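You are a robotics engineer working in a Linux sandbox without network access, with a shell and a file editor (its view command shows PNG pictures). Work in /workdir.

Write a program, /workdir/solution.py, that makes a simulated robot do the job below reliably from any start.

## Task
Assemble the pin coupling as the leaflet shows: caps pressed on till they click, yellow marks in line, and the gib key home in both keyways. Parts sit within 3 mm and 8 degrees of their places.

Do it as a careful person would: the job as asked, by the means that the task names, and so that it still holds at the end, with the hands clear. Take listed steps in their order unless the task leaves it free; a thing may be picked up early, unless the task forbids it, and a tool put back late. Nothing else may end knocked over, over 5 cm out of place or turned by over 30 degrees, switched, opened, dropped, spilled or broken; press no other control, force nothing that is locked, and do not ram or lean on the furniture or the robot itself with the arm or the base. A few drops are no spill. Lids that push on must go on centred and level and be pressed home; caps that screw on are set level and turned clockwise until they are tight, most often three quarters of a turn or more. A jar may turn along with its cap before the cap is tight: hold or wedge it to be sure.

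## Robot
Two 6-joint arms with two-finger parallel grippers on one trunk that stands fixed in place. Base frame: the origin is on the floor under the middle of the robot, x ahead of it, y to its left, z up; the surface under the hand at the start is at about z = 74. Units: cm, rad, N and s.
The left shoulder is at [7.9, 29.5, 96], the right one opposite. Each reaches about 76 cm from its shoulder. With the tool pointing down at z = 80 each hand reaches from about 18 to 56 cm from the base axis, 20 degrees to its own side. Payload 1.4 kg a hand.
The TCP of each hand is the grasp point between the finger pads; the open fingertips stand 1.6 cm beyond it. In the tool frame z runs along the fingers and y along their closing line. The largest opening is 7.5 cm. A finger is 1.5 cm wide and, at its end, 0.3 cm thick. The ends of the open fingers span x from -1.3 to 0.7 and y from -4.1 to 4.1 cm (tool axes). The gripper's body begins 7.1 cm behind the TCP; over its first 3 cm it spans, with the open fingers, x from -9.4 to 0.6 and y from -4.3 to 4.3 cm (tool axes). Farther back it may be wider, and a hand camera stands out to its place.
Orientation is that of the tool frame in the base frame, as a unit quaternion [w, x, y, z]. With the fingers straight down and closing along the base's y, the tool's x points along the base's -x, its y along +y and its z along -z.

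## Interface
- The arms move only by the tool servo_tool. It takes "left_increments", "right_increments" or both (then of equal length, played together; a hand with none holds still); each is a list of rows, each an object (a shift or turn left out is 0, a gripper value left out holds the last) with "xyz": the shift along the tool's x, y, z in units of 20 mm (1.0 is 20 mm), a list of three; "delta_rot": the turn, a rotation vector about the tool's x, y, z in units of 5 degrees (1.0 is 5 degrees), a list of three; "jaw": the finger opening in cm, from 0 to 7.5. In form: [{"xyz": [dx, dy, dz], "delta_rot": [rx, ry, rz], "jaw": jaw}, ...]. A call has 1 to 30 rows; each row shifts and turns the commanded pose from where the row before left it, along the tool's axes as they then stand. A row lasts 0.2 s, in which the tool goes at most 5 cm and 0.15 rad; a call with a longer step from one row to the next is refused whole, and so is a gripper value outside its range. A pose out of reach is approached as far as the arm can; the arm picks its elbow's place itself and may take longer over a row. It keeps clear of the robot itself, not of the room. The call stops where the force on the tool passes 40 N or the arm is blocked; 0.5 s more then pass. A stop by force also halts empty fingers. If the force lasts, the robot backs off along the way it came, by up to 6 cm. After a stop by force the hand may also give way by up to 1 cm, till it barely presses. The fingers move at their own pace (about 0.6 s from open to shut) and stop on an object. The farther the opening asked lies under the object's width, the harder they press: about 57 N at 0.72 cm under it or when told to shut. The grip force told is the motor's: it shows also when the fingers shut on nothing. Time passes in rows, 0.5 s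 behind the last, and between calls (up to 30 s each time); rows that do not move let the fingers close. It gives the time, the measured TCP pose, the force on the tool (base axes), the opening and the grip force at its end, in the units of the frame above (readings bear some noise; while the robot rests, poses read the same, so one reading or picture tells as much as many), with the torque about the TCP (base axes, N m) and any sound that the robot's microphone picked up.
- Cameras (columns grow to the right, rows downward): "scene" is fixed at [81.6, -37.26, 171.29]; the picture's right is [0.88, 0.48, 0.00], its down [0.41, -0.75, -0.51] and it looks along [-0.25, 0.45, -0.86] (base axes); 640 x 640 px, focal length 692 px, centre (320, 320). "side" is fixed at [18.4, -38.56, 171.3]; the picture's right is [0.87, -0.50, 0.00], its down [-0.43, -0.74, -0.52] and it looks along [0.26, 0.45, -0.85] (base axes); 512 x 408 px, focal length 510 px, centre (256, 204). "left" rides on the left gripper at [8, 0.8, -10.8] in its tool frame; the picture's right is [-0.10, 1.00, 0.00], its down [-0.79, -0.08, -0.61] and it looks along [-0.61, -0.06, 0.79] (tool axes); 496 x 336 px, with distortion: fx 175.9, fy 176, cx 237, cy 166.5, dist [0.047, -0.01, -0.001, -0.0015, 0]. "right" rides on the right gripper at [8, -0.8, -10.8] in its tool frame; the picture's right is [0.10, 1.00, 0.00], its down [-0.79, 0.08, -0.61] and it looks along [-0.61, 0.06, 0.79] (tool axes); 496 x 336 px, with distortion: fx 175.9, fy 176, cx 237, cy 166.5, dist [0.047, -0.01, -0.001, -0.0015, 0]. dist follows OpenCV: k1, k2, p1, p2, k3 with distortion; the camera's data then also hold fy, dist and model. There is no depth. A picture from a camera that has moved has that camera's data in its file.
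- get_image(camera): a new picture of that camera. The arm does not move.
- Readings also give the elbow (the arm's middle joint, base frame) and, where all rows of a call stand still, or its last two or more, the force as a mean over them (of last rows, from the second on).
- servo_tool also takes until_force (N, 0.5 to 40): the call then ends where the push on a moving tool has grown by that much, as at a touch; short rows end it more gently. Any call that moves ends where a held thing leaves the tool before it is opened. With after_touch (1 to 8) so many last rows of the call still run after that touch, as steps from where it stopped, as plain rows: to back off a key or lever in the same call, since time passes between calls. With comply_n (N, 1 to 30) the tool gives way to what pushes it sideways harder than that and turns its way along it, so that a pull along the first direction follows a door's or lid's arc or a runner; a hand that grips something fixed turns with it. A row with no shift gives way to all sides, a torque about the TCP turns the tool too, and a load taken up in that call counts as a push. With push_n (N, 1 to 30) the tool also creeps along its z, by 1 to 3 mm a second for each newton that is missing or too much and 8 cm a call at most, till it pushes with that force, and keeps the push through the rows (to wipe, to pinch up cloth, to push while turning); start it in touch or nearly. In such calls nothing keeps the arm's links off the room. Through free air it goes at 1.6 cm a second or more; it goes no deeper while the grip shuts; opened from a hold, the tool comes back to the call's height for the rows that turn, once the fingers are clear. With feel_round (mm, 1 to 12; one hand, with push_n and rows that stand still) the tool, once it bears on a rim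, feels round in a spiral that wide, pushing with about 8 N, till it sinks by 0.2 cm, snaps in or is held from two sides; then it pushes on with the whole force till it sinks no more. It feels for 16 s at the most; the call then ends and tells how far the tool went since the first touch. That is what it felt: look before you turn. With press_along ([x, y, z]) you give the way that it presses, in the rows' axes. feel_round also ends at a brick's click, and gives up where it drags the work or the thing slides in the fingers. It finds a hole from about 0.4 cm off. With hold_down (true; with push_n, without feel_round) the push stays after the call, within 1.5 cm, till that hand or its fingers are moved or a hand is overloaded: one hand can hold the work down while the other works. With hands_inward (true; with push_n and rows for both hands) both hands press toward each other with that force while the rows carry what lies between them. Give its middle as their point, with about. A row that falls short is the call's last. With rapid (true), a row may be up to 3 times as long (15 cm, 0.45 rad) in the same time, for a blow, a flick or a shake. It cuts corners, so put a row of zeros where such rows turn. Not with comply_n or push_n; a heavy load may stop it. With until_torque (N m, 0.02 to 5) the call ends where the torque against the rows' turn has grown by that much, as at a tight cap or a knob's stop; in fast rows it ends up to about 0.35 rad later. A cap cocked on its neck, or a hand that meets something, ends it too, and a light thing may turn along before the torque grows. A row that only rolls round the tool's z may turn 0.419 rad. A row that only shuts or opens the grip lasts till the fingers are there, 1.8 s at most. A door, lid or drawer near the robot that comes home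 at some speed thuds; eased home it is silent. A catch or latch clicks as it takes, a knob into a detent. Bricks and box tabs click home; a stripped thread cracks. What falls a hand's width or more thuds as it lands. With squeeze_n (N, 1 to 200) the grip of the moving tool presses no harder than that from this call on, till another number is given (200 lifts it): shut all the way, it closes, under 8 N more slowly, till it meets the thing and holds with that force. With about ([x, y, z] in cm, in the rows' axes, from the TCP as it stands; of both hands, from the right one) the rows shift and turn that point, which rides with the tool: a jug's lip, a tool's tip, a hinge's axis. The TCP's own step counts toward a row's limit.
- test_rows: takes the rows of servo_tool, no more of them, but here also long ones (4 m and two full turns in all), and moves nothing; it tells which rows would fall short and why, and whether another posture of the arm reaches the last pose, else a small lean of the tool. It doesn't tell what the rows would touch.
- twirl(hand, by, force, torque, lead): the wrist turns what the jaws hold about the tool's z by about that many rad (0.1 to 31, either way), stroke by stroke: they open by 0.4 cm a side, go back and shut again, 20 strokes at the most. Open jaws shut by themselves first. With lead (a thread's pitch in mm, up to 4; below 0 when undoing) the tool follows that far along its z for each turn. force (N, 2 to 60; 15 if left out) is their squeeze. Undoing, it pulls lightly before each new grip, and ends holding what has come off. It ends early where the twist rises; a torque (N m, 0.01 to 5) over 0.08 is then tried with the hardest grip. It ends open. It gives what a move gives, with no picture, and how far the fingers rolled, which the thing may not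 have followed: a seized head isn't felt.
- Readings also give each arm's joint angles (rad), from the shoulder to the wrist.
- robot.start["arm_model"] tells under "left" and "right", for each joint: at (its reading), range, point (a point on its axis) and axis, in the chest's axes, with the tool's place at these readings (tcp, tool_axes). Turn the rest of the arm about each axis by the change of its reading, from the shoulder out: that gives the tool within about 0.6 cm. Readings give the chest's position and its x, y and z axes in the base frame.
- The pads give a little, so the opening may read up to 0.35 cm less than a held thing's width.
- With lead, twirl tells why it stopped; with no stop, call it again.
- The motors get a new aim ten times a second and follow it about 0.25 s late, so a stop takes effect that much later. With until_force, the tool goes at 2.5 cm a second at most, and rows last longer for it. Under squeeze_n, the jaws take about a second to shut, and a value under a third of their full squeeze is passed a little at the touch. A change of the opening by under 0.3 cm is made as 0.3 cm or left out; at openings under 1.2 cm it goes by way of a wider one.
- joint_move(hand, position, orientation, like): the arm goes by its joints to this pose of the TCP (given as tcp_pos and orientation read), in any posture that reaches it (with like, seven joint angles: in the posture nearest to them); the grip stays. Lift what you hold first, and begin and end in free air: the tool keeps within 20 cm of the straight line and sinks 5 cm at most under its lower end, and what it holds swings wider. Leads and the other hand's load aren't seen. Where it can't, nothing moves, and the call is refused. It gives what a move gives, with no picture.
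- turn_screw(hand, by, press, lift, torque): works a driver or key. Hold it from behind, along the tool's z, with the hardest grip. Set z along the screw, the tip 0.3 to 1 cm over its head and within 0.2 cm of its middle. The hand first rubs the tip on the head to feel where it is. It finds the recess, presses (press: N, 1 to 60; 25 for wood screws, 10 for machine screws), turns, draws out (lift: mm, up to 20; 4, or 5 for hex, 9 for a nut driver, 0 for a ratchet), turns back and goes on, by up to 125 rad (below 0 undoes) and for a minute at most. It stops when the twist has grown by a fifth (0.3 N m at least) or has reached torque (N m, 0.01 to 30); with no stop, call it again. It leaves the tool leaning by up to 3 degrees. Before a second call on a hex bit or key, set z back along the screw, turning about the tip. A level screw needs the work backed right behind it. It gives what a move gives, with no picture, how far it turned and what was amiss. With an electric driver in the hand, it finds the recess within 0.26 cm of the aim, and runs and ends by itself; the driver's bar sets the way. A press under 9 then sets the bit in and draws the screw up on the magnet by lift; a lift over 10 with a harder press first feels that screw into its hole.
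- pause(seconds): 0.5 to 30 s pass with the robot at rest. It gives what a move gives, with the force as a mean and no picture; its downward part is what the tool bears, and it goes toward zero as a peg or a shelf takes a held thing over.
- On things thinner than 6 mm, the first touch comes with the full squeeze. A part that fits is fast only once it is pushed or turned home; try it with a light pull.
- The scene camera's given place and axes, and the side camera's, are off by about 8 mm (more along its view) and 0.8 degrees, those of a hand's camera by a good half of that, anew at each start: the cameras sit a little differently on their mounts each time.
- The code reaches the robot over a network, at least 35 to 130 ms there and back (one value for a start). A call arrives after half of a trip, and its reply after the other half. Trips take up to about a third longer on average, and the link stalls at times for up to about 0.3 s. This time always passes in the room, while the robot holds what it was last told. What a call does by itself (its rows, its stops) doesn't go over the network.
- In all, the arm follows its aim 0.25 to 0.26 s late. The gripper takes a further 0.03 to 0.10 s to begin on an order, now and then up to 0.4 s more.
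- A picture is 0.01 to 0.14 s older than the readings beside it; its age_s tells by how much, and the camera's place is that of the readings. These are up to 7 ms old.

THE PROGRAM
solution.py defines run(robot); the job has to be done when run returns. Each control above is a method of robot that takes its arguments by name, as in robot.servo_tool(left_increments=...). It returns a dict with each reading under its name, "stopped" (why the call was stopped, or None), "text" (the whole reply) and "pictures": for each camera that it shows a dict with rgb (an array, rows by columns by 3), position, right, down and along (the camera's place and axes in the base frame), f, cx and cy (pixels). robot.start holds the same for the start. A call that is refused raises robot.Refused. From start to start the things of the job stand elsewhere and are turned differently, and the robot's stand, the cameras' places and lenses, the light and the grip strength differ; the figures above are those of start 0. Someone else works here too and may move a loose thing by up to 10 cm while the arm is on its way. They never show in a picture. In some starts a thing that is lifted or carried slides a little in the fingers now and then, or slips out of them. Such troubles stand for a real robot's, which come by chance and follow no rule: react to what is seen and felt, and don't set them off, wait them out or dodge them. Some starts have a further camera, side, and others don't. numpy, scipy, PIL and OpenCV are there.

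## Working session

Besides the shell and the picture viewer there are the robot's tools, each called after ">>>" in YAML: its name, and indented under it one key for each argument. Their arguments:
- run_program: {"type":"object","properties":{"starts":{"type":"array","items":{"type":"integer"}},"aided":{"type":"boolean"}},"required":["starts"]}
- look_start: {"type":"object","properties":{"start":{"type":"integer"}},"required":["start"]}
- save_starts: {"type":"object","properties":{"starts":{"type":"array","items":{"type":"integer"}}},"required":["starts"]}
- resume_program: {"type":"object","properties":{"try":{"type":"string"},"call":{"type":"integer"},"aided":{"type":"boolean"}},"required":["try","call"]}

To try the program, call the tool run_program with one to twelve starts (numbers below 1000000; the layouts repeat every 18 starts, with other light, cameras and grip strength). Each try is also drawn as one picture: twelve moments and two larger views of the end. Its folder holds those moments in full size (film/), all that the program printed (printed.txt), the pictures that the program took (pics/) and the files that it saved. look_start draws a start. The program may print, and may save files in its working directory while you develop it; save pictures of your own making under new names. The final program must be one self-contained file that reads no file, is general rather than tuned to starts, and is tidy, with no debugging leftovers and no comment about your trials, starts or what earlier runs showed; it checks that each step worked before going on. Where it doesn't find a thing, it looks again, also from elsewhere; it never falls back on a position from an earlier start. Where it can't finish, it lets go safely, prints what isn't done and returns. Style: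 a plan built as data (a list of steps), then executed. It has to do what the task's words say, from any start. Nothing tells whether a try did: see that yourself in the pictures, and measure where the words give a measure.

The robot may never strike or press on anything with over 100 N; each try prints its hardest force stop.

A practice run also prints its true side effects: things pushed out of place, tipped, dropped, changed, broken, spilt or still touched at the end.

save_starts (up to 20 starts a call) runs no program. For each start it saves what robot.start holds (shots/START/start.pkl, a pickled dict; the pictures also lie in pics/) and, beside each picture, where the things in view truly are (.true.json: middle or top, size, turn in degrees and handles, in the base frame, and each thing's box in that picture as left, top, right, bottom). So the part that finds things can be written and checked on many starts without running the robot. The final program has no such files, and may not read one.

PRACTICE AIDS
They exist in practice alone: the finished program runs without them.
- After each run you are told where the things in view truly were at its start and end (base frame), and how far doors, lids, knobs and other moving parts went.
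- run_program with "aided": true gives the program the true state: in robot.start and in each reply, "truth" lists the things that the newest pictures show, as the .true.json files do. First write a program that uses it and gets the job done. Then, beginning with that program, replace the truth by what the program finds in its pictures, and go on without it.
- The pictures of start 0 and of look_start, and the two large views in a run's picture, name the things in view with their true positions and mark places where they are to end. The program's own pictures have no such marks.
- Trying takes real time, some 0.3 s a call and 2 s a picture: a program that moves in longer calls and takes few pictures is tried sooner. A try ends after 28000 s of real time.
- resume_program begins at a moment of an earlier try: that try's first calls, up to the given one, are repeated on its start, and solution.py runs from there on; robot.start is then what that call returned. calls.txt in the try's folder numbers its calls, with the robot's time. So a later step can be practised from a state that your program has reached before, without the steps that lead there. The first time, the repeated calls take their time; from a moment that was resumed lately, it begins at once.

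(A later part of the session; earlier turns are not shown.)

```bash
cd /workdir && ls && wc -l p/*.py dev/*.py && cat build.py && cat p/00_head.py p/10_geo.py p/20_kin.py
```

```text
ana.py
build.py
dev
dimfit.py
lg.py
off.py
p
pics
plot.py
rp.py
runs
shots
solution.py
src
start0
t1.py
t10.py
t11.py
t12.py
t13.py
t14.py
t15.py
t16.py
t17.py
t18.py
t19.py
t2.py
t20.py
t21.py
t22.py
t23.py
t24.py
t25.py
t26.py
t27.py
t28.py
t29.py
t3.py
t30.py
t31.py
t32.py
t33.py
t34.py
t35.py
t36.py
t37.py
t38.py
t4.py
t5.py
t6.py
t7.py
t8.py
t9.py
tools.py
v
    17 p/00_head.py
    88 p/10_geo.py
    73 p/20_kin.py
   183 p/30_shape.py
   184 p/40_parts.py
   231 p/50_view.py
   214 p/60_belief.py
   109 p/70_scene.py
   199 p/72_search.py
   100 p/74_room.py
   185 p/76_grips.py
    96 p/80_motion.py
   105 p/84_lookout.py
   186 p/88_work.py
    42 p/90_plan.py
    20 dev/goon.py
    47 dev/log.py
    23 dev/rec.py
     1 dev/short.py
    23 dev/small.py
    24 dev/survey.py
  2150 total
import sys,glob
def source(dev=()):
    s=''.join(open(f).read() for f in sorted(glob.glob('/workdir/p/*.py')))
    return s+''.join('\n\n'+open(f'/workdir/dev/{d}.py').read() for d in dev)
if __name__=='__main__':
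    s=source(sys.argv[1:]); compile(s,'solution.py','exec'); open('/workdir/solution.py','w').write(s); print(s.count('\n'),'lines')
"""Assembles the pin coupling in the leaflet's order.

One Kalman filter holds the poses of all things and cameras and the arms' own errors. It is fed by
fitting the things' outlines to the pictures. Each part is gripped, lined up over its seat by sight,
pushed home and looked at again before the next step. Lengths are in cm, angles in rad.
"""
import math
from dataclasses import dataclass
from functools import cached_property, lru_cache

import cv2
import numpy as np
from scipy.linalg import block_diag
from scipy.spatial import ConvexHull
from scipy.spatial.distance import cdist
from scipy.spatial.transform import Rotation

rad, deg = math.radians, math.degrees
norm = np.linalg.norm
X, Y, Z = np.eye(3)


# ---------------------------------------------------------------- poses (4 x 4, cm)

def turn(v):
    return cv2.Rodrigues(np.array(v, float))[0]


def turn_of(R):
    return Rotation.from_matrix(R).as_rotvec()


def pose(p=(0, 0, 0), R=None):
    T = np.eye(4)
    T[:3, 3] = p
    if R is not None:
        T[:3, :3] = R
    return T


def inv(T):
    return pose(-T[:3, :3].T @ T[:3, 3], T[:3, :3].T)


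def carry(T, points):
    return np.asarray(points, float) @ T[:3, :3].T + T[:3, 3]


def twist(d):
    """The small motion with the shift d[:3] and the rotation vector d[3:]."""
    return pose(d[:3], turn(d[3:]))


def twist_of(T):
    return np.r_[T[:3, 3], turn_of(T[:3, :3])]


def shifted(T, by):
    return pose(T[:3, 3] + by, T[:3, :3])


def unit(v):
    return v / np.maximum(norm(v, axis=-1, keepdims=True), 1e-9)


def wrap(a):
    return (a + math.pi) % (2 * math.pi) - math.pi


def adjoint(T):
    """Takes a twist in the frame T to the same twist in T's parent frame."""
    A = np.zeros((6, 6))
    A[:3, :3] = A[3:, 3:] = T[:3, :3]
    A[:3, 3:] = np.cross(T[:3, 3], T[:3, :3].T).T
    return A


def ramp(x, low, high):
    return np.clip((x - low) / (high - low), 0, 1)


def angle_between(a, b):
    return math.atan2(norm(np.cross(a, b)), a @ b)


def azimuth(v):
    return math.atan2(v[1], v[0])


def spread_of(*sigmas):
    """A covariance of twists, from three deviations in cm and three in degrees."""
    return np.diag(np.r_[sigmas[:3], np.radians(sigmas[3:])] ** 2)


def spread_in(T, spread):
    """The covariance of a twist in the frame T, as one in T's parent frame."""
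    return adjoint(T) @ spread @ adjoint(T).T


@lru_cache(maxsize=300)
def disc(radius, step):
    """The points of a square grid that lie in a circle."""
    g = np.arange(-int(radius / step), int(radius / step) + 1) * step
    points = np.stack(np.meshgrid(g, g), -1).reshape(-1, 2)
    return points[norm(points, axis=1) <= radius + 1e-9]


# ---------------------------------------------------------------- the arms' geometry

SIDES = {"left": 1, "right": -1}
LINKS = (((6, 0, 96), Z, 0), ((2, 0, 0), Y, 0), ((0, 0, 26.4), Y, -math.pi / 2),
         ((24.5, 0, 6), Y, -math.pi / 2), ((0, 0, -7.4), X, 0), ((0, 0, 0), Z, 0))
UPPER_ARM, FOREARM, FOREARM_BEND = 26.4, math.hypot(24.5, 6), math.atan2(6, 24.5)
WRIST_TO_TCP = np.array([4.4, 0, 16.63])
LOW = np.array([-2.58, -1.53, -3.0, -1.53, -1.53, -2.05])
HIGH = np.array([2.58, 2.05, 3.05, 1.53, 1.53, 2.05])
DOWN = np.diag([-1.0, 1.0, -1.0])


def root_of(side):
    return np.array([6.0, 30.0 * side, 96.0])


def chain(side, q):
    """The tool's pose at the joint angles q, and each joint's place and axis."""
    p, R, places, axes = 30.0 * side * Y, np.eye(3), [], []
    for (link, axis, zero), angle in zip(LINKS, q):
        p = p + R @ link
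        R = R @ turn(axis * (angle + zero))
        places.append(p)
        axes.append(R @ axis)
    return pose(p + R @ DOWN @ WRIST_TO_TCP, R @ DOWN), np.array(places), np.array(axes)


def angles_of(side, T):
    """The joint angles for a tool pose. Beyond the arm's length the elbow comes out bent backward."""
    wrist = T[:3, 3] - T[:3, :3] @ WRIST_TO_TCP - root_of(side)
    swing = azimuth(wrist)
    M = turn(-swing * Z) @ T[:3, :3] @ DOWN
    pitch = math.atan2(M[0, 2], M[2, 2])
    u, v = math.hypot(*wrist[:2]) - 2 + 7.4 * math.sin(pitch), wrist[2] + 7.4 * math.cos(pitch)
    c = (u * u + v * v - UPPER_ARM ** 2 - FOREARM ** 2) / (2 * UPPER_ARM * FOREARM)
    bend = math.acos(max(c, -1)) if c <= 1 else -math.acosh(c)
    shoulder = math.atan2(u, v) - math.atan2(FOREARM * math.sin(bend), UPPER_ARM + FOREARM * math.cos(bend))
    elbow = bend + FOREARM_BEND
    return np.array([swing, shoulder, elbow, pitch - shoulder - elbow + math.pi,
                     -math.asin(np.clip(M[1, 2], -1, 1)), math.atan2(M[1, 0], M[1, 1])])


def leeway(q):
    """How far the joints are from their limits; the elbow counts by the turn of the hand that it could make up for."""
    bend = q[2] - FOREARM_BEND
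    return min((q - LOW).min(), (HIGH - q).min(), 0.27 * bend * abs(bend))


def attitude(heading, tilt):
    """The fingers point down and, by tilt, toward the heading; they close on a level line across it."""
    return turn(heading * Z) @ turn(-tilt * Y) @ DOWN


def tilt_of(T):
    return math.atan2(-T[2, 0], -T[2, 2])


def sag_rates(places, axes, tool, load):
    """The torque of the arm's weight and its load on joints 2 to 5, each as a share of its usual size."""
    masses = np.array([1.2, 1.0, 0.45, 0.4, 0.7, load])
    centres = np.array([places[1:3].mean(0), places[2:4].mean(0), places[3:5].mean(0),
                        places[4], carry(tool, (-4.4, 0, -9.6)), tool[:3, 3]])
    torques = [0.098 * masses[j - 1:] @ np.cross(centres[j - 1:] - places[j], -Z) @ axes[j] for j in range(1, 5)]
    return np.array(torques) / (8, 5, 1, 1)


def mount_of(side):
    """The hand camera's nominal pose in the tool frame."""
    along = unit(np.array([-0.609, -0.060 * side, 0.791]))
    right = unit(np.cross(along, Z))
    return pose((8, 0.8 * side, -10.8), np.c_[right, np.cross(along, right), along])
```

```bash
cd /workdir && cat p/30_shape.py p/40_parts.py
```

```text
# ---------------------------------------------------------------- shapes

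class Drum:
    """An upright cylinder, less its holes."""

    def __init__(self, r, z0, z1, at=(0, 0), holes=()):
        self.r, self.z0, self.z1, self.at, self.holes = r, z0, z1, np.array(at, float), holes
        a = np.linspace(0, 2 * math.pi, 24, endpoint=False)
        ring = self.at + r * np.c_[np.cos(a), np.sin(a)]
        self.corners = np.vstack([np.c_[ring, np.full(len(a), z)] for z in (z0, z1)])

    def span(self, o, d, grow):
        """Where the rays from o along d enter and leave."""
        x, y, (dx, dy, dz) = o[:, 0] - self.at[0], o[:, 1] - self.at[1], d.T + 1e-11
        a, b = dx * dx + dy * dy, x * dx + y * dy
        square = b * b - a * (x * x + y * y - (self.r + grow) ** 2)
        root = np.sqrt(np.maximum(square, 0))
        u, v = (self.z0 - grow - o[:, 2]) / dz, (self.z1 + grow - o[:, 2]) / dz
        near = np.maximum((-b - root) / a, np.minimum(u, v))
        far = np.minimum((-b + root) / a, np.maximum(u, v))
        return near, np.where(square > 0, far, near - 1)

    def distance(self, p):
        side = norm(p[:, :2] - self.at, axis=1) - self.r
        ends = np.maximum(self.z0 - p[:, 2], p[:, 2] - self.z1)
        return np.where((side > 0) & (ends > 0), np.hypot(side, ends), np.maximum(side, ends))


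class Hull:
    """The convex hull of some corners."""

    holes = ()

    def __init__(self, corners):
        self.corners = np.array(corners, float)
        self.planes = np.unique(ConvexHull(self.corners).equations.round(6), axis=0)

    def span(self, o, d, grow):
        rate = self.planes[:, :3] @ d.T + 1e-11
        t = (grow - self.planes[:, 3:] - self.planes[:, :3] @ o.T) / rate
        return np.where(rate < 0, t, -1e9).max(0), np.where(rate > 0, t, 1e9).min(0)

    def distance(self, p):
        return (self.planes[:, :3] @ p.T + self.planes[:, 3:]).max(0)


def block(xs, ys, zs):
    return Hull([(x, y, z) for x in xs for y in ys for z in zs])


def points_along(a, b, step):
    """Points about a step apart on a line, each with the line's direction."""
    length = math.dist(a, b)
    n = max(1, int(length / step))
    return np.concatenate([a, (b - a) / length]) + np.outer((np.arange(n) + 0.5) / n, np.concatenate([b - a, (0, 0, 0)]))


def skin_of(solid, step):
    """Points about a step apart all over a solid, its corners among them."""
    points = [solid.corners]
    for a, b, c in solid.corners[ConvexHull(solid.corners).simplices]:
        n = int(max(norm(b - a), norm(c - a), norm(c - b)) / step) + 1
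        u, v = np.triu_indices(n + 1)
        points.append(a + np.outer(u, b - a) / n + np.outer(n - v, c - a) / n)
    points = np.vstack(points)
    return points[np.unique(np.round(points / step), axis=0, return_index=True)[1]]


class Shape:
    """Solids that hide what is behind them, and the edges that they show in a picture."""

    def __init__(self, *solids, slack=-0.04):
        self.solids, self.slack = list(solids), slack
        self.rims, self.walls, self.lines = [], [], []

    def drum(self, r, z0, z1, bevel=(0, 0), at=(0, 0), holes=(), notch=0):
        """Adds a cylinder. bevel gives the chamfers of its two rims, notch the half width of a gap toward +y."""
        self.solids.append(Drum(r, z0, z1, at, holes))
        self.walls.append((r, z0 + bevel[0], z1 - bevel[1], at, notch))
        self.rims += [(r, z1, at, 1, 1, bevel[1], notch), (r, z0, at, 1, -1, bevel[0], notch)]
        return self

    def mouth(self, r, z, at=(0, 0), up=1, bevel=0.05, notch=0):
        self.rims.append((r, z, at, -1, up, bevel, notch))
        return self

    def path(self, *points):
        self.lines += [(np.array(a, float), np.array(b, float)) for a, b in zip(points, points[1:])]
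        return self

    def box(self, xs, ys, zs):
        self.solids.append(block(xs, ys, zs))
        outline = [(xs[i], ys[j]) for i, j in ((0, 0), (1, 0), (1, 1), (0, 1), (0, 0))]
        for z in zs:
            self.path(*[(x, y, z) for x, y in outline])
        for x, y in outline[1:]:
            self.path((x, y, zs[0]), (x, y, zs[1]))
        return self

    @cached_property
    def corners(self):
        return np.vstack([solid.corners for solid in self.solids])

    @cached_property
    def middle(self):
        return (self.corners.min(0) + self.corners.max(0)) / 2

    @cached_property
    def radius(self):
        return norm(self.corners - self.middle, axis=1).max()

    @cached_property
    def skin(self):
        return np.vstack([skin_of(solid, 0.5) for solid in self.solids])

    @cached_property
    def core(self):
        """Points well inside it."""
        low, high = self.corners.min(0), self.corners.max(0)
        points = np.random.default_rng(0).uniform(low, high, (4000, 3))
        inside = self.distance(points) < -min(0.25, (high - low).min() / 4)
        for hole in [hole for solid in self.solids for hole in solid.holes]:
            inside &= hole.distance(points) > 0.1
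        return points[inside][:150]

    def distance(self, p):
        return np.min([solid.distance(p) for solid in self.solids], axis=0)

    def may_hide(self, T, eye, point, radius):
        way, off = eye - point, carry(T, self.middle) - point
        return norm(off - np.clip(off @ way / (way @ way), 0, 1) * way) < self.radius + radius

    def hides(self, points, eye, grow=-0.04):
        """Which of the points the shape hides from the eye."""
        reach, hidden = norm(eye - points, axis=1), np.zeros(len(points), bool)
        way = (eye - points) / reach[:, None]
        for solid in self.solids:
            near, far = solid.span(points, way, grow)
            near, far = np.maximum(near, 0.03), np.minimum(far, reach)
            if solid.holes and (far > near).any():
                spans = [hole.span(points, way, 0.05 + max(grow, 0)) for hole in solid.holes]
                for a, b in spans + spans[::-1]:
                    near = np.where((a <= near) & (b > near), b, near)
            hidden |= far > near
        return hidden

    @lru_cache(maxsize=500)
    def samples(self, step):
        """Points along the rims, with their radial directions and their rims' data, and points along the lines."""
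        rims, lines = [np.zeros((0, 9))], [np.zeros((0, 6))]
        for r, z, at, out, up, bevel, notch in self.rims:
            n = max(10, int(2 * math.pi * r / step))
            a = (np.arange(n) + 0.5) * 2 * math.pi / n
            radial = np.c_[np.cos(a), np.sin(a), np.zeros(n)]
            p = np.r_[at, z] + r * radial
            rims.append(np.c_[p, radial, np.tile((out, up, bevel), (n, 1))][(abs(p[:, 0]) >= notch) | (p[:, 1] < 0)])
        for a, b in self.lines:
            lines.append(points_along(a, b, step))
        return np.vstack(rims), np.vstack(lines)

    def edges(self, eye, step):
        """Points on the edges that the eye sees, their tangents, and their weights: creases count less."""
        rims, lines = self.samples(1.25 ** round(math.log(step, 1.25)))
        p, radial, (out, up, bevel) = rims[:, :3], rims[:, 3:6], rims[:, 6:].T
        flat, side = up * (eye[2] - p[:, 2]), out * ((eye - p) * radial).sum(1)
        crease, keep = (flat > 0) & (side > 0), (flat > 0) | (side > 0)
        share = np.where(crease, 0.5, (flat > 0) != (flat + side > 0))
        shown = p - (bevel * share * out)[:, None] * radial - np.outer(bevel * (1 - share) * up, Z)
        lines = [lines]
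        for r, z0, z1, at, notch in self.walls:
            v = eye[:2] - at
            for sign in (1, -1) if norm(v) > 1.2 * r else ():
                a = azimuth(v) + sign * math.acos(r / norm(v))
                x, y = at[0] + r * math.cos(a), at[1] + r * math.sin(a)
                if abs(x) >= notch or y < 0:
                    lines.append(points_along(np.array([x, y, z0]), np.array([x, y, z1]), step))
        lines = np.vstack(lines)
        seen = ~self.hides(np.vstack([p[keep], lines[:, :3]]), eye)
        tangents = np.vstack([radial[keep][:, [1, 0, 2]] * (-1, 1, 1), lines[:, 3:]])
        weights = np.concatenate([1 - 0.5 * crease[keep], np.ones(len(lines))])
        return np.vstack([shown[keep], lines[:, :3]])[seen], tangents[seen], weights[seen]


# ---------------------------------------------------------------- the things of the job
# Each has z along its axis and its origin under its foot. Marks lie toward +x, keyways toward +y.

TABLE = 74.0
PLATE_TOP, FLANGE_TOP, HUB_TOP = 0.8, 5.2, 3.4
PIN_PLACES = [(3.4 * math.cos(a), 3.4 * math.sin(a)) for a in np.radians([45, 135, 225, 315])]
RACK_PITCH = (-7.2, -2.4, 2.4, 7.2)


def marked(shape, start, z):
    return shape.path((4.8, 0.3, z), (start, 0.3, z), (start, -0.3, z), (4.8, -0.3, z))


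def lower_half():
    holes = [Drum(0.53, FLANGE_TOP - 1.6, 9, at) for at in PIN_PLACES] + [Drum(1.03, FLANGE_TOP - 1, 9)]
    shape = Shape(Drum(3, PLATE_TOP, FLANGE_TOP - 1)).box((-6, 6), (-6, 6), (0, PLATE_TOP))
    shape.drum(4.9, FLANGE_TOP - 1.8, FLANGE_TOP, (0, 0.03), holes=holes).mouth(1.0, FLANGE_TOP, bevel=0.06)
    for at in PIN_PLACES:
        shape.mouth(0.5, FLANGE_TOP, at, bevel=0.06)
        shape.solids.append(Drum(0.7, PLATE_TOP, PLATE_TOP + 0.5, 4.8 * np.sign(at)))
    return marked(shape, 3.52, FLANGE_TOP)


def upper_half():
    shape = Shape().drum(4.9, 0, 1.4, (0.05, 0.05), holes=[Drum(1.15, -1, 3, at) for at in PIN_PLACES])
    shape.drum(1.9, 1.4, HUB_TOP, (0, 0.05), holes=[Drum(1.02, 1, 4), block((-0.33, 0.33), (0, 1.36), (1, 4))])
    for at in PIN_PLACES:
        shape.mouth(1.15, 1.4, at).mouth(1.15, 0, at, up=-1)
    shape.mouth(1.02, HUB_TOP, notch=0.36)
    shape.path((0.34, 1.02, HUB_TOP), (0.34, 1.36, HUB_TOP), (-0.34, 1.36, HUB_TOP), (-0.34, 1.02, HUB_TOP))
    return marked(shape, 3.0, 1.4)


def shaft():
    shape = Shape().drum(1.0, 0, 6.2, (0.08, 0.08), holes=[block((-0.33, 0.33), (0.68, 2), (-1, 7))], notch=0.33)
    return with_keyway(shape)


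def with_keyway(shape):
    return shape.path((0.33, 0.94, 0), (0.33, 0.94, 6.2), (0.33, 0.68, 6.2),
                      (-0.33, 0.68, 6.2), (-0.33, 0.94, 6.2), (-0.33, 0.94, 0))


def gib_key():
    shape = Shape(block((-0.3, 0.3), (-0.3, 0.3), (0, 2.6)), block((-0.3, 0.3), (-0.3, 1.1), (2.5, 3.9)))
    profile = [(-0.3, 0), (0.3, 0), (0.3, 2.5), (1.1, 2.5), (1.1, 3.9), (-0.3, 3.9), (-0.3, 0)]
    for x in (-0.3, 0.3):
        shape.path(*[(x, y, z) for y, z in profile])
    for y, z in profile[1:]:
        shape.path((-0.3, y, z), (0.3, y, z))
    return shape


def pin():
    shape = Shape().drum(0.5, 0, 1.35, (0.12, 0)).drum(0.8, 1.35, 1.8, (0.03, 0.04))
    return shape.drum(0.5, 1.8, 3.8, (0, 0.04)).drum(0.3, 3.8, 4.5, (0, 0.04))


def centring_piece():
    return Shape().drum(1.0, 0, 0.6, (0.1, 0)).drum(1.6, 0.6, 1.6, (0.05, 0.05)).drum(1.0, 1.6, 2.2, (0, 0.1))


def ring(height, bore, bevel):
    shape = Shape().drum(1.1, 0, height, (bevel, bevel), holes=[Drum(bore, -1, 3)])
    return shape.mouth(bore, height).mouth(bore, 0, up=-1)


def cap():
    return Shape().drum(0.79, 0, 1.1, (0.05, 0.1)).mouth(0.33, 0, up=-1)


def rack(length, width, height, holes=(), pegs=()):
    shape = Shape().box((-length / 2, length / 2), (-width / 2, width / 2), (0, height))
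    for x, r in holes:
        shape.mouth(r, height, (x, 0), bevel=0)
    shape.solids += [Drum(0.78, height, 2.0, (x, 0)) for x in pegs]
    return shape


def leaflet():
    panel = [(0, -21.2, 0), (0, 21.2, 0), (15.5, 21.2, 26.1), (15.5, -21.2, 26.1)]
    return Shape(Hull(panel + [(19.3, -21.2, 0), (19.3, 21.2, 0)])).path(*panel, panel[0])


@dataclass(eq=False)
class Hold:
    """A way to have a part between the pads."""
    width: float
    pinch: tuple             # the point between the pads
    rise: float              # how high that is over the fingertips
    headings: tuple = (0,)   # of the fingers, in degrees, when the part stands
    lying: bool = True       # it also serves when the part doesn't
    cost: float = 0.0


@dataclass(eq=False)
class Kind:
    name: str
    shape: Shape
    colour: str
    count: int = 1
    rests: tuple = (0,)      # the tilts, in degrees, at which it can rest on a table
    keyed: bool = False      # its turn about its own axis matters
    two_way: bool = False    # either end may be up
    mark: tuple = None       # where its yellow mark is
    sockets: tuple = ()      # x, z, depth and the name of what stands there
    holds: tuple = ()
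    squeeze: float = 200
    mass: float = 0.0
    wobble: float = 0.3      # by how many degrees it can lean in its seat


BASE = Kind("lower half", lower_half(), "grey", keyed=True, mark=(4.2, 0, FLANGE_TOP))
LEAFLET = Kind("leaflet", leaflet(), "grey", keyed=True)
PIN_RACK = Kind("pin rack", rack(19.0, 4.6, 2.0, [(x, 0.54) for x in RACK_PITCH]), "tan", keyed=True,
                sockets=tuple((x, 0.6, 1.4, "pin") for x in RACK_PITCH))
WASHER_RACK = Kind("washer rack", rack(18.8, 4.4, 1.17, pegs=RACK_PITCH), "tan", keyed=True,
                   sockets=tuple((x, 2.0, 0.5, "washer") for x in RACK_PITCH))
KEY_RACK = Kind("key rack", rack(19.0, 5.0, 2.0, [(-6.4, 1.04), (0, 1.04), (6.4, 0.46)]), "tan", keyed=True,
                sockets=((6.4, 0.6, 1.4, "gib key"),))
CENTRING = Kind("centring piece", centring_piece(), "tan", rests=(0, 43, 90), two_way=True,
                holds=(Hold(3.2, (0, 0, 1.33), 0.38),))
PIN = Kind("pin", pin(), "grey", 4, rests=(0, 98.5, 78), holds=(Hold(1.0, (0, 0, 2.8), 0.65),), wobble=1.2)
WASHER = Kind("washer", ring(0.4, 0.53, 0.04), "tan", 4, two_way=True,
              holds=(Hold(2.2, (0, 0, 0.2), 0.45), Hold(2.2, (0, 0, 0.3), 0.16, cost=2.0)))
BUFFER = Kind("buffer", ring(1.6, 0.51, 0.14), "dark", 4, rests=(0, 90), two_way=True,
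              holds=(Hold(2.2, (0, 0, 0.9), 0.55),), squeeze=40)
CAP = Kind("cap", cap(), "red", 4, rests=(0, 90, 180), holds=(Hold(1.6, (0, 0, 0.65), 0.42),), squeeze=35)
UPPER = Kind("upper half", upper_half(), "grey", keyed=True, mark=(3.9, 0, 1.4), mass=0.6,
             holds=(Hold(3.8, (0, 0, 2.4), 0.65, tuple(range(0, 360, 15))),))
SHAFT = Kind("shaft", shaft(), "grey", rests=(0, 90), keyed=True, two_way=True, mass=0.15,
             holds=(Hold(2.0, (0, 0, 4.6), 0.7, tuple(a for a in range(0, 360, 15) if 20 < a % 180 < 160)),))
KEY = Kind("gib key", gib_key(), "dark", rests=(90, -90), keyed=True,
           holds=(Hold(0.6, (0, 0.95, 3.3), 0.5, (90, 270), False), Hold(0.6, (0, 0.4, 3.3), 0.55, (90, 270), False),
                  Hold(1.4, (0, 0.4, 3.2), 0.4, (), cost=0.5)))
KEYWAY = with_keyway(Shape(*SHAFT.shape.solids))
RACKS = (PIN_RACK, WASHER_RACK, KEY_RACK)
FIXTURES = (BASE, *RACKS)
PARTS = (UPPER, SHAFT, CENTRING, PIN, BUFFER, CAP, WASHER, KEY)


# ---------------------------------------------------------------- the gripper, in the tool frame

PAD_NEAR, PAD_FAR, PAD_END, PAD_FLARE = 0.25, -0.85, 1.6, 0.92
FINGER = ((PAD_END, -0.03, 0.28), (-1.11, 0.1, 0.77), (-4.9, 0.28, 2.35), (-7.1, 0.28, 2.35))  # z, inner y, outer y
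HAND_BODY = (block((-9.4, 0.6), (-4.3, 4.3), (-10.8, -6.6)), block((-8.2, -0.6), (-3.8, 3.8), (-21, -10.8)))
HAND_CAMERA = (block((-1, 8), (-1.4, 1.4), (-12.6, -11.2)),
               Hull([(x, y, z) for y in (-2.4, 2.4) for x, z in ((8.4, -10.2), (10, -12), (8.4, -13.4), (6.8, -11.6))]))


def pad_far_edge(z):
    return PAD_FAR - PAD_FLARE * (PAD_END - z)


def finger_solids(sign, width):
    def section(z, inner, outer):
        return [(x, sign * (width / 2 + y), z) for x in (PAD_NEAR, pad_far_edge(z)) for y in (inner, outer)]
    return [Hull(section(*a) + section(*b)) for a, b in zip(FINGER, FINGER[1:])]


@lru_cache(maxsize=200)
def gripper(width):
    """Fingers and body at an opening, with the finger edges that the hand's own camera sees."""
    shape = Shape(*finger_solids(1, width), *finger_solids(-1, width), *HAND_BODY, slack=0.05)
    for sign in (1, -1):
        shape.path(*[(PAD_NEAR, sign * (width / 2 + y), z) for z, y in [(PAD_END, 0.05)] + [(f[0], f[2]) for f in FINGER[:3]]])
        shape.path(*[(pad_far_edge(z), sign * (width / 2 + y), z) for z, y, _ in FINGER[:2]])
    return shape


@lru_cache(maxsize=1)
def hand_skin():
    """Points on the shut hand: each with the side that it moves to on opening and the room that it needs."""
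    rows = []
    for sign in (1, -1):
        for solid, step in zip(finger_solids(sign, 0), (0.3, 0.6, 0.9)):
            p = skin_of(solid, step)
            rows.append(np.c_[p, np.full(len(p), sign), 0.12 + 0.06 * (PAD_END - p[:, 2])])
    for solid, step in zip(HAND_BODY + HAND_CAMERA, (1.0, 2.0, 0.8, 0.8)):
        p = skin_of(solid, step)
        rows.append(np.c_[p, np.zeros(len(p)), np.full(len(p), 0.7)])
    return np.vstack(rows)
```

```bash
cd /workdir && cat p/50_view.py p/60_belief.py
```

```text
# ---------------------------------------------------------------- pictures

EDGE_NOISE = 0.35   # pixels
SIZE_NOISE = 0.15   # pixels by which a whole outline may look too large or too small


@dataclass
class Outline:
    points: np.ndarray    # in the shape's frame
    uv: np.ndarray
    normals: np.ndarray
    weights: np.ndarray
    share: float          # how much of it is in view

    def thinned(self, most):
        some = np.linspace(0, len(self.uv) - 1, min(most, len(self.uv))).astype(int)
        return Outline(self.points[some], self.uv[some], self.normals[some], self.weights[some], self.share)


@dataclass
class Fit:
    T: np.ndarray
    seen: np.ndarray      # the pose that suits the picture best, though it may be off along the line of sight
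    H: np.ndarray         # what the picture tells of a twist from the expected pose: H twist = g
    g: np.ndarray
    rate: float           # how well the edges agree
    surprise: float       # the squared distance from the expected pose, in deviations
    loose: bool           # whether it had to be sought over more than a few pixels


class View:
    """One picture and the frame of its camera."""

    def __init__(self, picture, frame):
        self.rgb, self.frame = picture["rgb"].astype(np.float32), frame
        self.size = np.array(self.rgb.shape[1::-1])
        self.f = np.array([picture["f"], picture.get("fy", picture["f"])])
        self.c = np.array([picture["cx"], picture["cy"]]) - 0.5
        self.dist = np.array(picture.get("dist", np.zeros(5)), float)
        self.table_colour, self.fields, self.robot, self.seen = None, {}, [], {}

    @property
    def eye(self):
        return self.frame.T[:3, 3]

    def robot_shapes(self):
        return [(shape, self.frame.T @ at) for shape, at in self.robot]

    def depth(self, points):
        return (points - self.eye) @ self.frame.T[:3, 2]

    def pixels(self, points):
        """Where points of the base frame show; those behind or far beside the camera go outside the picture."""
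        q = (points - self.eye) @ self.frame.T[:3, :3]
        depth = np.maximum(np.maximum(q[..., 2], 1e-6), np.hypot(q[..., 0], q[..., 1]) / 2.2)
        x, y = q[..., 0] / depth, q[..., 1] / depth
        r2 = x * x + y * y
        k1, k2, p1, p2, k3 = self.dist
        g = 1 + r2 * (k1 + r2 * (k2 + r2 * k3))
        return np.stack([x * g + 2 * p1 * x * y + p2 * (r2 + 2 * x * x),
                         y * g + 2 * p2 * x * y + p1 * (r2 + 2 * y * y)], -1) * self.f + self.c

    def on_plane(self, uv, z):
        K = np.array([[self.f[0], 0, self.c[0]], [0, self.f[1], self.c[1]], [0, 0, 1]])
        flat = cv2.undistortPoints(np.array(uv, float).reshape(-1, 1, 2), K, self.dist).reshape(-1, 2)
        rays = np.c_[flat, np.ones(len(flat))] @ self.frame.T[:3, :3].T
        return self.eye + rays * ((z - self.eye[2]) / np.minimum(rays[:, 2], -1e-3))[:, None]

    def scale(self, point):
        """Pixels to a centimetre at that point."""
        return self.f[0] / max(self.depth(point), 0.7 * norm(point - self.eye), 1.0)

    def shows(self, uv, margin=2):
        u, v = uv[..., 0], uv[..., 1]
        return (u >= margin) & (v >= margin) & (u < self.size[0] - margin - 1) & (v < self.size[1] - margin - 1)

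    @staticmethod
    def read(image, uv, how=cv2.INTER_LINEAR, border=cv2.BORDER_REPLICATE):
        grid = np.asarray(uv, np.float32).reshape(-1, uv.shape[-2], 2)
        return cv2.remap(image, grid, None, how, borderMode=border).reshape(*uv.shape[:-1], *image.shape[2:])

    def paint(self, placed, grow=0):
        """The mask of some shapes at their poses, grown by some pixels."""
        mask = np.zeros(self.rgb.shape[:2], np.uint8)
        for shape, T in placed:
            for solid in shape.solids:
                corners = carry(T, solid.corners)
                if (self.depth(corners) > 0.3).sum() > 2:
                    uv = np.round(self.pixels(corners[self.depth(corners) > 0.3]) * 8).astype(np.int32)
                    cv2.fillConvexPoly(mask, cv2.convexHull(uv), 1, shift=3)
        return cv2.dilate(mask, cv2.getStructuringElement(cv2.MORPH_ELLIPSE, (2 * grow + 1,) * 2)) > 0

    def balance(self, covered, known):
        """Takes the table's colour as the measure of all others; known is what it was in the last picture."""
        uv = np.mgrid[4:self.size[0]:8, 4:self.size[1]:8].reshape(2, -1).T
        p = self.on_plane(uv, TABLE)
        uv = uv[(abs(p[:, 0] - 52) < 22) & (abs(p[:, 1]) < 52) & ~covered[uv[:, 1], uv[:, 0]]]
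        self.table_colour = self.rgb.mean((0, 1)) if known is None else known
        if len(uv) > 40:
            colours = self.read(cv2.blur(self.rgb, (5, 5)), uv) + 1
            blue = colours[:, 2] / colours[:, 0]
            found = np.median(colours[blue > 0.93 * np.percentile(blue, 85)], axis=0)
            if known is None or found[2] / found[0] > 0.93 * known[2] / known[0]:
                self.table_colour = found

    @cached_property
    def tones(self):
        """Brightness and two hue channels, in which shadows on the table hardly show."""
        r, g, b = np.moveaxis(self.rgb * (110 / self.table_colour), -1, 0)
        return np.dstack([(r + g + b) / 3, 0.8 * (2 * r - g - b), 0.8 * (g - b)]).astype(np.float32)

    @cached_property
    def colours(self):
        """For each colour's name, how surely each pixel has it; "any" is all that is not the table."""
        r, g, b = np.moveaxis(np.log(cv2.GaussianBlur(self.rgb, (0, 0), 0.8) * (110 / self.table_colour) + 8), -1, 0)
        shade, vivid = math.log(118) - (r + g + b) / 3, ramp(r - b, 0.42, 0.62)
        red = vivid * ramp(r - g - 0.6 * (r - b), 0.0, 0.12)
        dark = (1 - vivid) * ramp(shade, 0.55, 0.85)
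        other = np.maximum(ramp(2 * r - g - b, 0.09, 0.19), ramp(shade, 0.9, 1.2))
        maps = {"any": other, "red": red, "tan": vivid - red, "dark": dark * other,
                "grey": other * (1 - vivid) * ramp(shade, 1.2, 0.9)}
        return {name: m.astype(np.float32) for name, m in maps.items()}

    def field(self, blur):
        """Edge strength (0 to 1) times the cosine and sine of twice the edge normal's angle."""
        if blur not in self.fields:
            if blur:
                self.fields[blur] = cv2.GaussianBlur(self.field(0), (0, 0), blur) * math.sqrt(1 + 0.5 * blur ** 2)
            else:
                soft = cv2.GaussianBlur(self.tones, (0, 0), 0.7)
                gx, gy = (cv2.Sobel(soft, -1, i, 1 - i) / (8 * soft[..., :1] + 240) for i in (1, 0))
                a, b = (gx * gx - gy * gy).sum(2), 2 * (gx * gy).sum(2)
                power = (gx * gx + gy * gy).sum(2)
                self.fields[0] = np.dstack([a, b]) / (power + 0.017 ** 2 + 3 * np.median(power))[..., None]
        return self.fields[blur]

    def sees(self, points, blockers):
        seen = self.shows(self.pixels(points))
        for shape, T in blockers if seen.any() else ():
            back = inv(T)
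            seen[seen] = ~shape.hides(carry(back, points[seen]), carry(back, self.eye), shape.slack)
        return seen

    def before(self, shape, T, placed):
        """Those of the placed shapes that may stand in the way of a shape at T."""
        middle = carry(T, shape.middle)
        return [(other, where) for other, where in placed if other.may_hide(where, self.eye, middle, shape.radius + 0.5)]

    def outline(self, shape, T, blockers, spacing=1.5):
        step = max(spacing / self.scale(T[:3, 3]), 0.06)
        points, tangents, weights = shape.edges(carry(inv(T), self.eye), step)
        seen = self.sees(carry(T, points), blockers)
        uv, ahead = self.pixels(carry(T, [points[seen], points[seen] + 0.01 * tangents[seen]]))
        return Outline(points[seen], uv, unit(ahead - uv)[:, ::-1] * (-1, 1), weights[seen], seen.sum() / max(len(seen), 1))

    def agreement(self, line, uv=None, blur=0):
        """How well the picture's edges follow an outline: about 1 at best, 0 by chance."""
        uv, (x, y) = line.uv if uv is None else uv, line.normals.T
        field = self.read(self.field(blur), uv, border=cv2.BORDER_CONSTANT)
        each = field[..., 0] @ ((x * x - y * y) * line.weights) + field[..., 1] @ (2 * x * y * line.weights)
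        return each / max(line.weights.sum(), 1.0)

    def nearest_edges(self, line, reach):
        """The distance along each normal to the likeliest edge, and that edge's contrast."""
        s = np.arange(-reach - 1, reach + 1.01, 0.25)
        across = line.uv[:, None] + s[None, :, None] * line.normals[:, None]
        beside = (line.normals[:, ::-1] * (1, -1))[:, None]
        profile = self.read(self.tones, np.stack([across + k * beside for k in (-0.8, 0, 0.8)]), cv2.INTER_CUBIC).mean(0)
        g, s = norm(profile[:, 4:] - profile[:, :-4], axis=2), s[2:-2]
        peak = (g[:, 1:-1] >= g[:, :-2]) & (g[:, 1:-1] >= g[:, 2:])
        merit = peak * g[:, 1:-1] ** 0.4 * np.exp(-0.5 * (s[1:-1] / reach) ** 2)
        i, k = merit.argmax(1) + 1, np.arange(len(g))
        a, b, c = g[k, i - 1], g[k, i], g[k, i + 1]
        return s[i] + np.clip(0.125 * (a - c) / np.minimum(a - 2 * b + c, -1e-6), -0.25, 0.25), b * (merit.max(1) > 0)

    def flow(self, T, points):
        """How the pixels of points in the frame T move with a twist of that frame: points by 2 by 6."""
        uv = self.pixels(carry(T, points + 0.01 * np.eye(4, 3)[:, None]))
        shift = np.moveaxis(uv[:3] - uv[3], 0, -1) / 0.01
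        return np.concatenate([shift, np.cross(points[:, None], shift)], -1)

    def pull(self, T, line, reach):
        """The normal equations, in a twist of T, that draw an outline onto the picture's edges."""
        off, contrast = self.nearest_edges(line, reach)
        J = np.einsum("nk,nkj->nj", line.normals, self.flow(T, line.points))
        w = line.weights * np.minimum(contrast / 10, 1) ** 2 / (1 + (off / (0.4 * reach)) ** 2)
        w *= 2 / math.sqrt(len(w)) / EDGE_NOISE ** 2
        return J.T @ (J * w[:, None]), J.T @ (w * off)

    def sweep(self, T, line, spread):
        """The best place for an outline among those that spread allows, and its agreement there."""
        line, centre = line.thinned(70), line.points.mean(0)
        flow = self.flow(T, np.vstack([centre, line.points]))
        doubt = flow[0] @ spread @ flow[0].T + 0.2 * np.eye(2)
        reach = math.sqrt(np.linalg.eigvalsh(doubt)[1])
        blur = 1.0 if reach < 4 else 2.0
        offsets = disc(min(round(3.5 * reach), 40), blur)
        far = (offsets @ np.linalg.inv(doubt) * offsets).sum(1)
        twists, far = offsets[far < 12.5] @ np.linalg.solve(doubt, flow[0] @ spread), far[far < 12.5]
        moves = twists.astype(np.float32) @ flow[1:].reshape(-1, 6).T.astype(np.float32)
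        scores = self.agreement(line, line.uv.astype(np.float32) + moves.reshape(len(far), -1, 2), blur) - 0.01 * far
        return T @ twist(twists[scores.argmax()]), scores.max()

    def fit(self, shape, T, spread, blockers):
        """Fits a shape that is expected at T, with spread as the covariance in its frame."""
        line = self.outline(shape, T, blockers, 2.5)
        if len(line.uv) < 8:
            return None
        ray = line.points.mean(0) - carry(inv(T), self.eye)
        ray = np.r_[ray, 0, 0, 0] * SIZE_NOISE / max(norm(line.uv.std(0)), 1.0)
        blind = np.outer(ray, ray)
        expected, spread = spread, spread + blind + spread_of(*[0.01] * 3, *[0.1] * 3)
        now, prior = self.sweep(T, line, spread)[0], np.linalg.inv(spread)
        flow = self.flow(T, line.points)
        loose = np.einsum("nki,ij,nkj->n", flow, spread, flow).max() > 2.5 ** 2
        for reach in (4, 3, 2.5, 1.8, 1.2, 1.2) if loose else (2, 1.4, 1.2):
            line = self.outline(shape, now, blockers)
            if len(line.uv) < 8:
                return None
            H, g = self.pull(now, line, reach)
            gone = twist_of(inv(T) @ now)
            g = g + H @ gone
            best = np.linalg.solve(H + prior, g)
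            now = T @ twist(best)
        soften, line = np.linalg.inv(np.eye(6) + H @ blind), self.outline(shape, now, blockers)
        if len(line.uv) < 8:
            return None
        return Fit(T @ twist(expected @ prior @ best), now, soften @ H, soften @ g,
                   self.agreement(line), best @ prior @ best, loose)


# ---------------------------------------------------------------- what is known, and how well

class Belief:
    """The joint covariance of the errors of all frames."""

    def __init__(self):
        self.P, self.members, self.stamp = np.zeros((0, 0)), [], 0

    def add(self, member, spread):
        member.at = len(self.P) + np.arange(len(spread))
        self.P = block_diag(self.P, spread)
        self.members.append(member)

    def drop(self, member):
        self.members.remove(member)
        self.P = np.delete(np.delete(self.P, member.at, 0), member.at, 1)
        for other in self.members:
            if other.at[0] > member.at[0]:
                other.at = other.at - len(member.at)

    def loosen(self, at, spread, keep=1.0):
        self.P[at] *= np.reshape(keep, (-1, 1))
        self.P[:, at] *= keep
        self.P[np.ix_(at, at)] += spread

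    def recast(self, at, A):
        """These errors are A times all the errors from now on."""
        self.P[at] = A @ self.P
        self.P[:, at] = self.P @ A.T

    def absorb(self, A, H, g):
        """Learns that H A errors = g, where H is the information."""
        PA = self.P @ A.T
        gain = PA @ np.linalg.inv(np.eye(len(H)) + H @ A @ PA)
        self.P -= gain @ H @ PA.T
        self.P = (self.P + self.P.T) / 2
        errors = gain @ g
        for member in self.members:
            member.correct(errors[member.at])
        self.stamp += 1


class Frame:
    """A pose in a parent frame, or in the base frame if there is none."""

    def __init__(self, belief, local, spread, parent=None):
        self.belief, self.local, self.parent, self.stamp = belief, local, parent, None
        belief.add(self, spread)

    @property
    def T(self):
        if self.stamp != self.belief.stamp:
            self.world, self.stamp = self.locate(), self.belief.stamp
        return self.world

    def locate(self):
        return self.parent.T @ self.local if self.parent else self.local

    def correct(self, errors):
        self.local = self.local @ twist(errors)

    def rates(self):
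        """The twist in the base frame that each error gives this frame."""
        J = self.parent.rates() if self.parent else np.zeros((6, len(self.belief.P)))
        J[:, self.at] += adjoint(self.T)
        return J

    def rates_from(self, other):
        """The same in its own frame, as seen from another."""
        return adjoint(inv(self.T)) @ (self.rates() - (other.rates() if other else 0))

    def doubt(self, other=None):
        A = self.rates_from(other)
        return A @ self.belief.P @ A.T

    def attach(self, parent):
        """From now on it moves with that parent."""
        self.belief.recast(self.at, self.rates_from(parent))
        self.local, self.parent = inv(parent.T) @ self.T if parent else self.T, parent

    def copy(self):
        """A frame that stays where this one is now."""
        twin = Frame(self.belief, self.T, np.zeros((6, 6)))
        self.belief.recast(twin.at, self.rates_from(None))
        return twin

    def loosen(self, spread):
        self.belief.loosen(self.at, spread)

    def rebase(self, V):
        """The pose V in this frame is the frame from now on."""
        self.belief.recast(self.at, adjoint(inv(V)) @ np.eye(len(self.belief.P))[self.at])
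        self.local = self.local @ V
        self.belief.stamp += 1

    def reset(self, local, spread, parent=None):
        """Forgets what was known of it."""
        self.belief.loosen(self.at, spread, 0.0)
        self.local, self.parent = local, parent
        self.belief.stamp += 1


class Thing(Frame):
    def __init__(self, belief, kind, local, spread, parent=None):
        super().__init__(belief, local, spread, parent)
        self.kind, self.state, self.merit = kind, "loose" if kind.holds else "fixed", 0.0
        self.turn_known = kind is not SHAFT
        self.depth = 0.0     # how far it has to be lifted to come free

    @property
    def middle(self):
        return carry(self.T, self.kind.shape.middle)


DRIFT = np.radians([0.1, 0.12, 0.15, 0.25, 0.25, 0.25])     # how far each joint strays from the model with posture
JITTER = np.radians([0.11, 0.06, 0.06, 0.09, 0.08, 0.08])   # and from one move to the next
PLAY = np.radians([0.11, 0, 0, 0, 0, 0])                    # how far its link trails its reading


class Hand(Frame):
    """The true tool frame of one arm. Its errors: 6 joint offsets, 4 sags and 6 passing joint errors."""

    def __init__(self, belief, name, reply):
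        super().__init__(belief, None, np.diag(np.r_[np.radians([2] * 6 + [1.2] * 4), DRIFT] ** 2))
        self.name, self.side = name, SIDES[name]
        self.errors, self.play, self.finger_looks = np.zeros(16), np.zeros(6), 0
        self.held, self.hold = None, None
        self.read(reply)
        self.camera = Frame(belief, mount_of(self.side), spread_of(0.3, 0.3, 0.3, 0.45, 0.45, 0.45), self)

    def read(self, reply):
        w, x, y, z = reply[self.name + "_orientation"]
        tool = pose(reply[self.name + "_tcp_pos"], Rotation.from_quat([x, y, z, w]).as_matrix())
        self.q, self.width = angles_of(self.side, tool), reply[self.name + "_grip_width"]
        self.force, self.squeeze = np.array(reply[self.name + "_ft_force"]), reply[self.name + "_finger_force"]
        self.shares = self.shares_at(self.q)
        self.belief.stamp += 1

    def shares_at(self, q):
        """How each of the arm's errors adds to each joint's angle."""
        tool, places, axes = chain(self.side, q)
        rates = sag_rates(places, axes, tool, self.held.kind.mass if self.held else 0.0)
        return np.c_[np.eye(6), np.eye(6)[:, 1:5] * rates, np.eye(6)]

    @property
    def true_q(self):
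        return self.q + self.shares @ self.errors - self.play

    def locate(self):
        tool, self.places, self.axes = chain(self.side, self.true_q)
        return tool

    def correct(self, errors):
        self.errors = self.errors + errors

    def rates(self):
        self.locate()
        J = np.zeros((6, len(self.belief.P)))
        J[:, self.at] = np.r_[np.cross(self.places, self.axes).T, self.axes.T] @ self.shares
        return J

    def stir(self, travel, strain=1.0):
        """After a move in which the joints went that far, the passing errors are known less well."""
        keep = 0.97 * math.exp(-norm(travel) / 0.6)
        self.errors[10:] *= keep
        self.belief.loosen(self.at[10:], np.diag((1 - keep ** 2) * DRIFT ** 2 + (strain * JITTER) ** 2), keep)
        self.belief.stamp += 1

    def reading_for(self, q):
        """What the joints read, but for their play, when they truly stand at q."""
        return q - self.shares_at(q - self.shares @ self.errors) @ self.errors

    def leeway_at(self, q):
        """How far from their limits the joints read when they truly stand at q."""
        return leeway(q - self.shares @ self.errors)

    @property
    def shape(self):
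        return gripper(round(self.width, 2))

    def grips(self, hold):
        return 0.7 * hold.width - 0.2 < self.width < hold.width + 0.3

    def balls(self, q=None):
        """The balls round the arm at true joint angles, and round where its readings then put it."""
        q = self.true_q if q is None else q
        return np.array([arm_balls(self.side, q), arm_balls(self.side, q - self.shares @ self.errors)])

    def allow_slip(self, shift, angle):
        """The held part may have slid and turned between the pads."""
        self.held.loosen(self.slip_spread(shift, angle))

    def slip_spread(self, shift, angle):
        pads = inv(self.held.local) @ pose(carry(self.held.local, self.hold.pinch))
        return spread_in(pads, spread_of(shift, 0.1 * shift, shift, 0.1 * angle, angle, 0.1 * angle))


def arm_balls(side, q):
    """Balls that take in an arm: x, y, z and radius."""
    tool, places, _ = chain(side, q)
    links = [(places[1], places[2], 4.5), (places[2], places[3], 5.5), (places[3], places[4], 5.0),
             (places[4], carry(tool, (-4.4, 0, -7)), 5.5)]
    balls = [np.r_[a + (b - a) * s, r] for a, b, r in links for s in np.linspace(0, 1, int(norm(b - a) / 4) + 2)]
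    hand = [(-1.5, 0, -2, 3.8), (-4.4, 4, -6.5, 4.5), (-4.4, -4, -6.5, 4.5), (3.5, 0, -12, 1.8), (8.4, 0, -11.8, 2.5)]
    return np.array(balls + [np.r_[carry(tool, b[:3]), b[3]] for b in hand])


def arm_shape(side, q):
    """An arm's links up to the wrist, roughly, in the base frame."""
    places = chain(side, q)[1]
    star = 5.0 * np.vstack([np.eye(3), -np.eye(3), unit(block((-1, 1), (-1, 1), (-1, 1)).corners)])
    return Shape(*[Hull(np.vstack([a + star, b + star])) for a, b in zip(places[1:4], places[2:5])])
```

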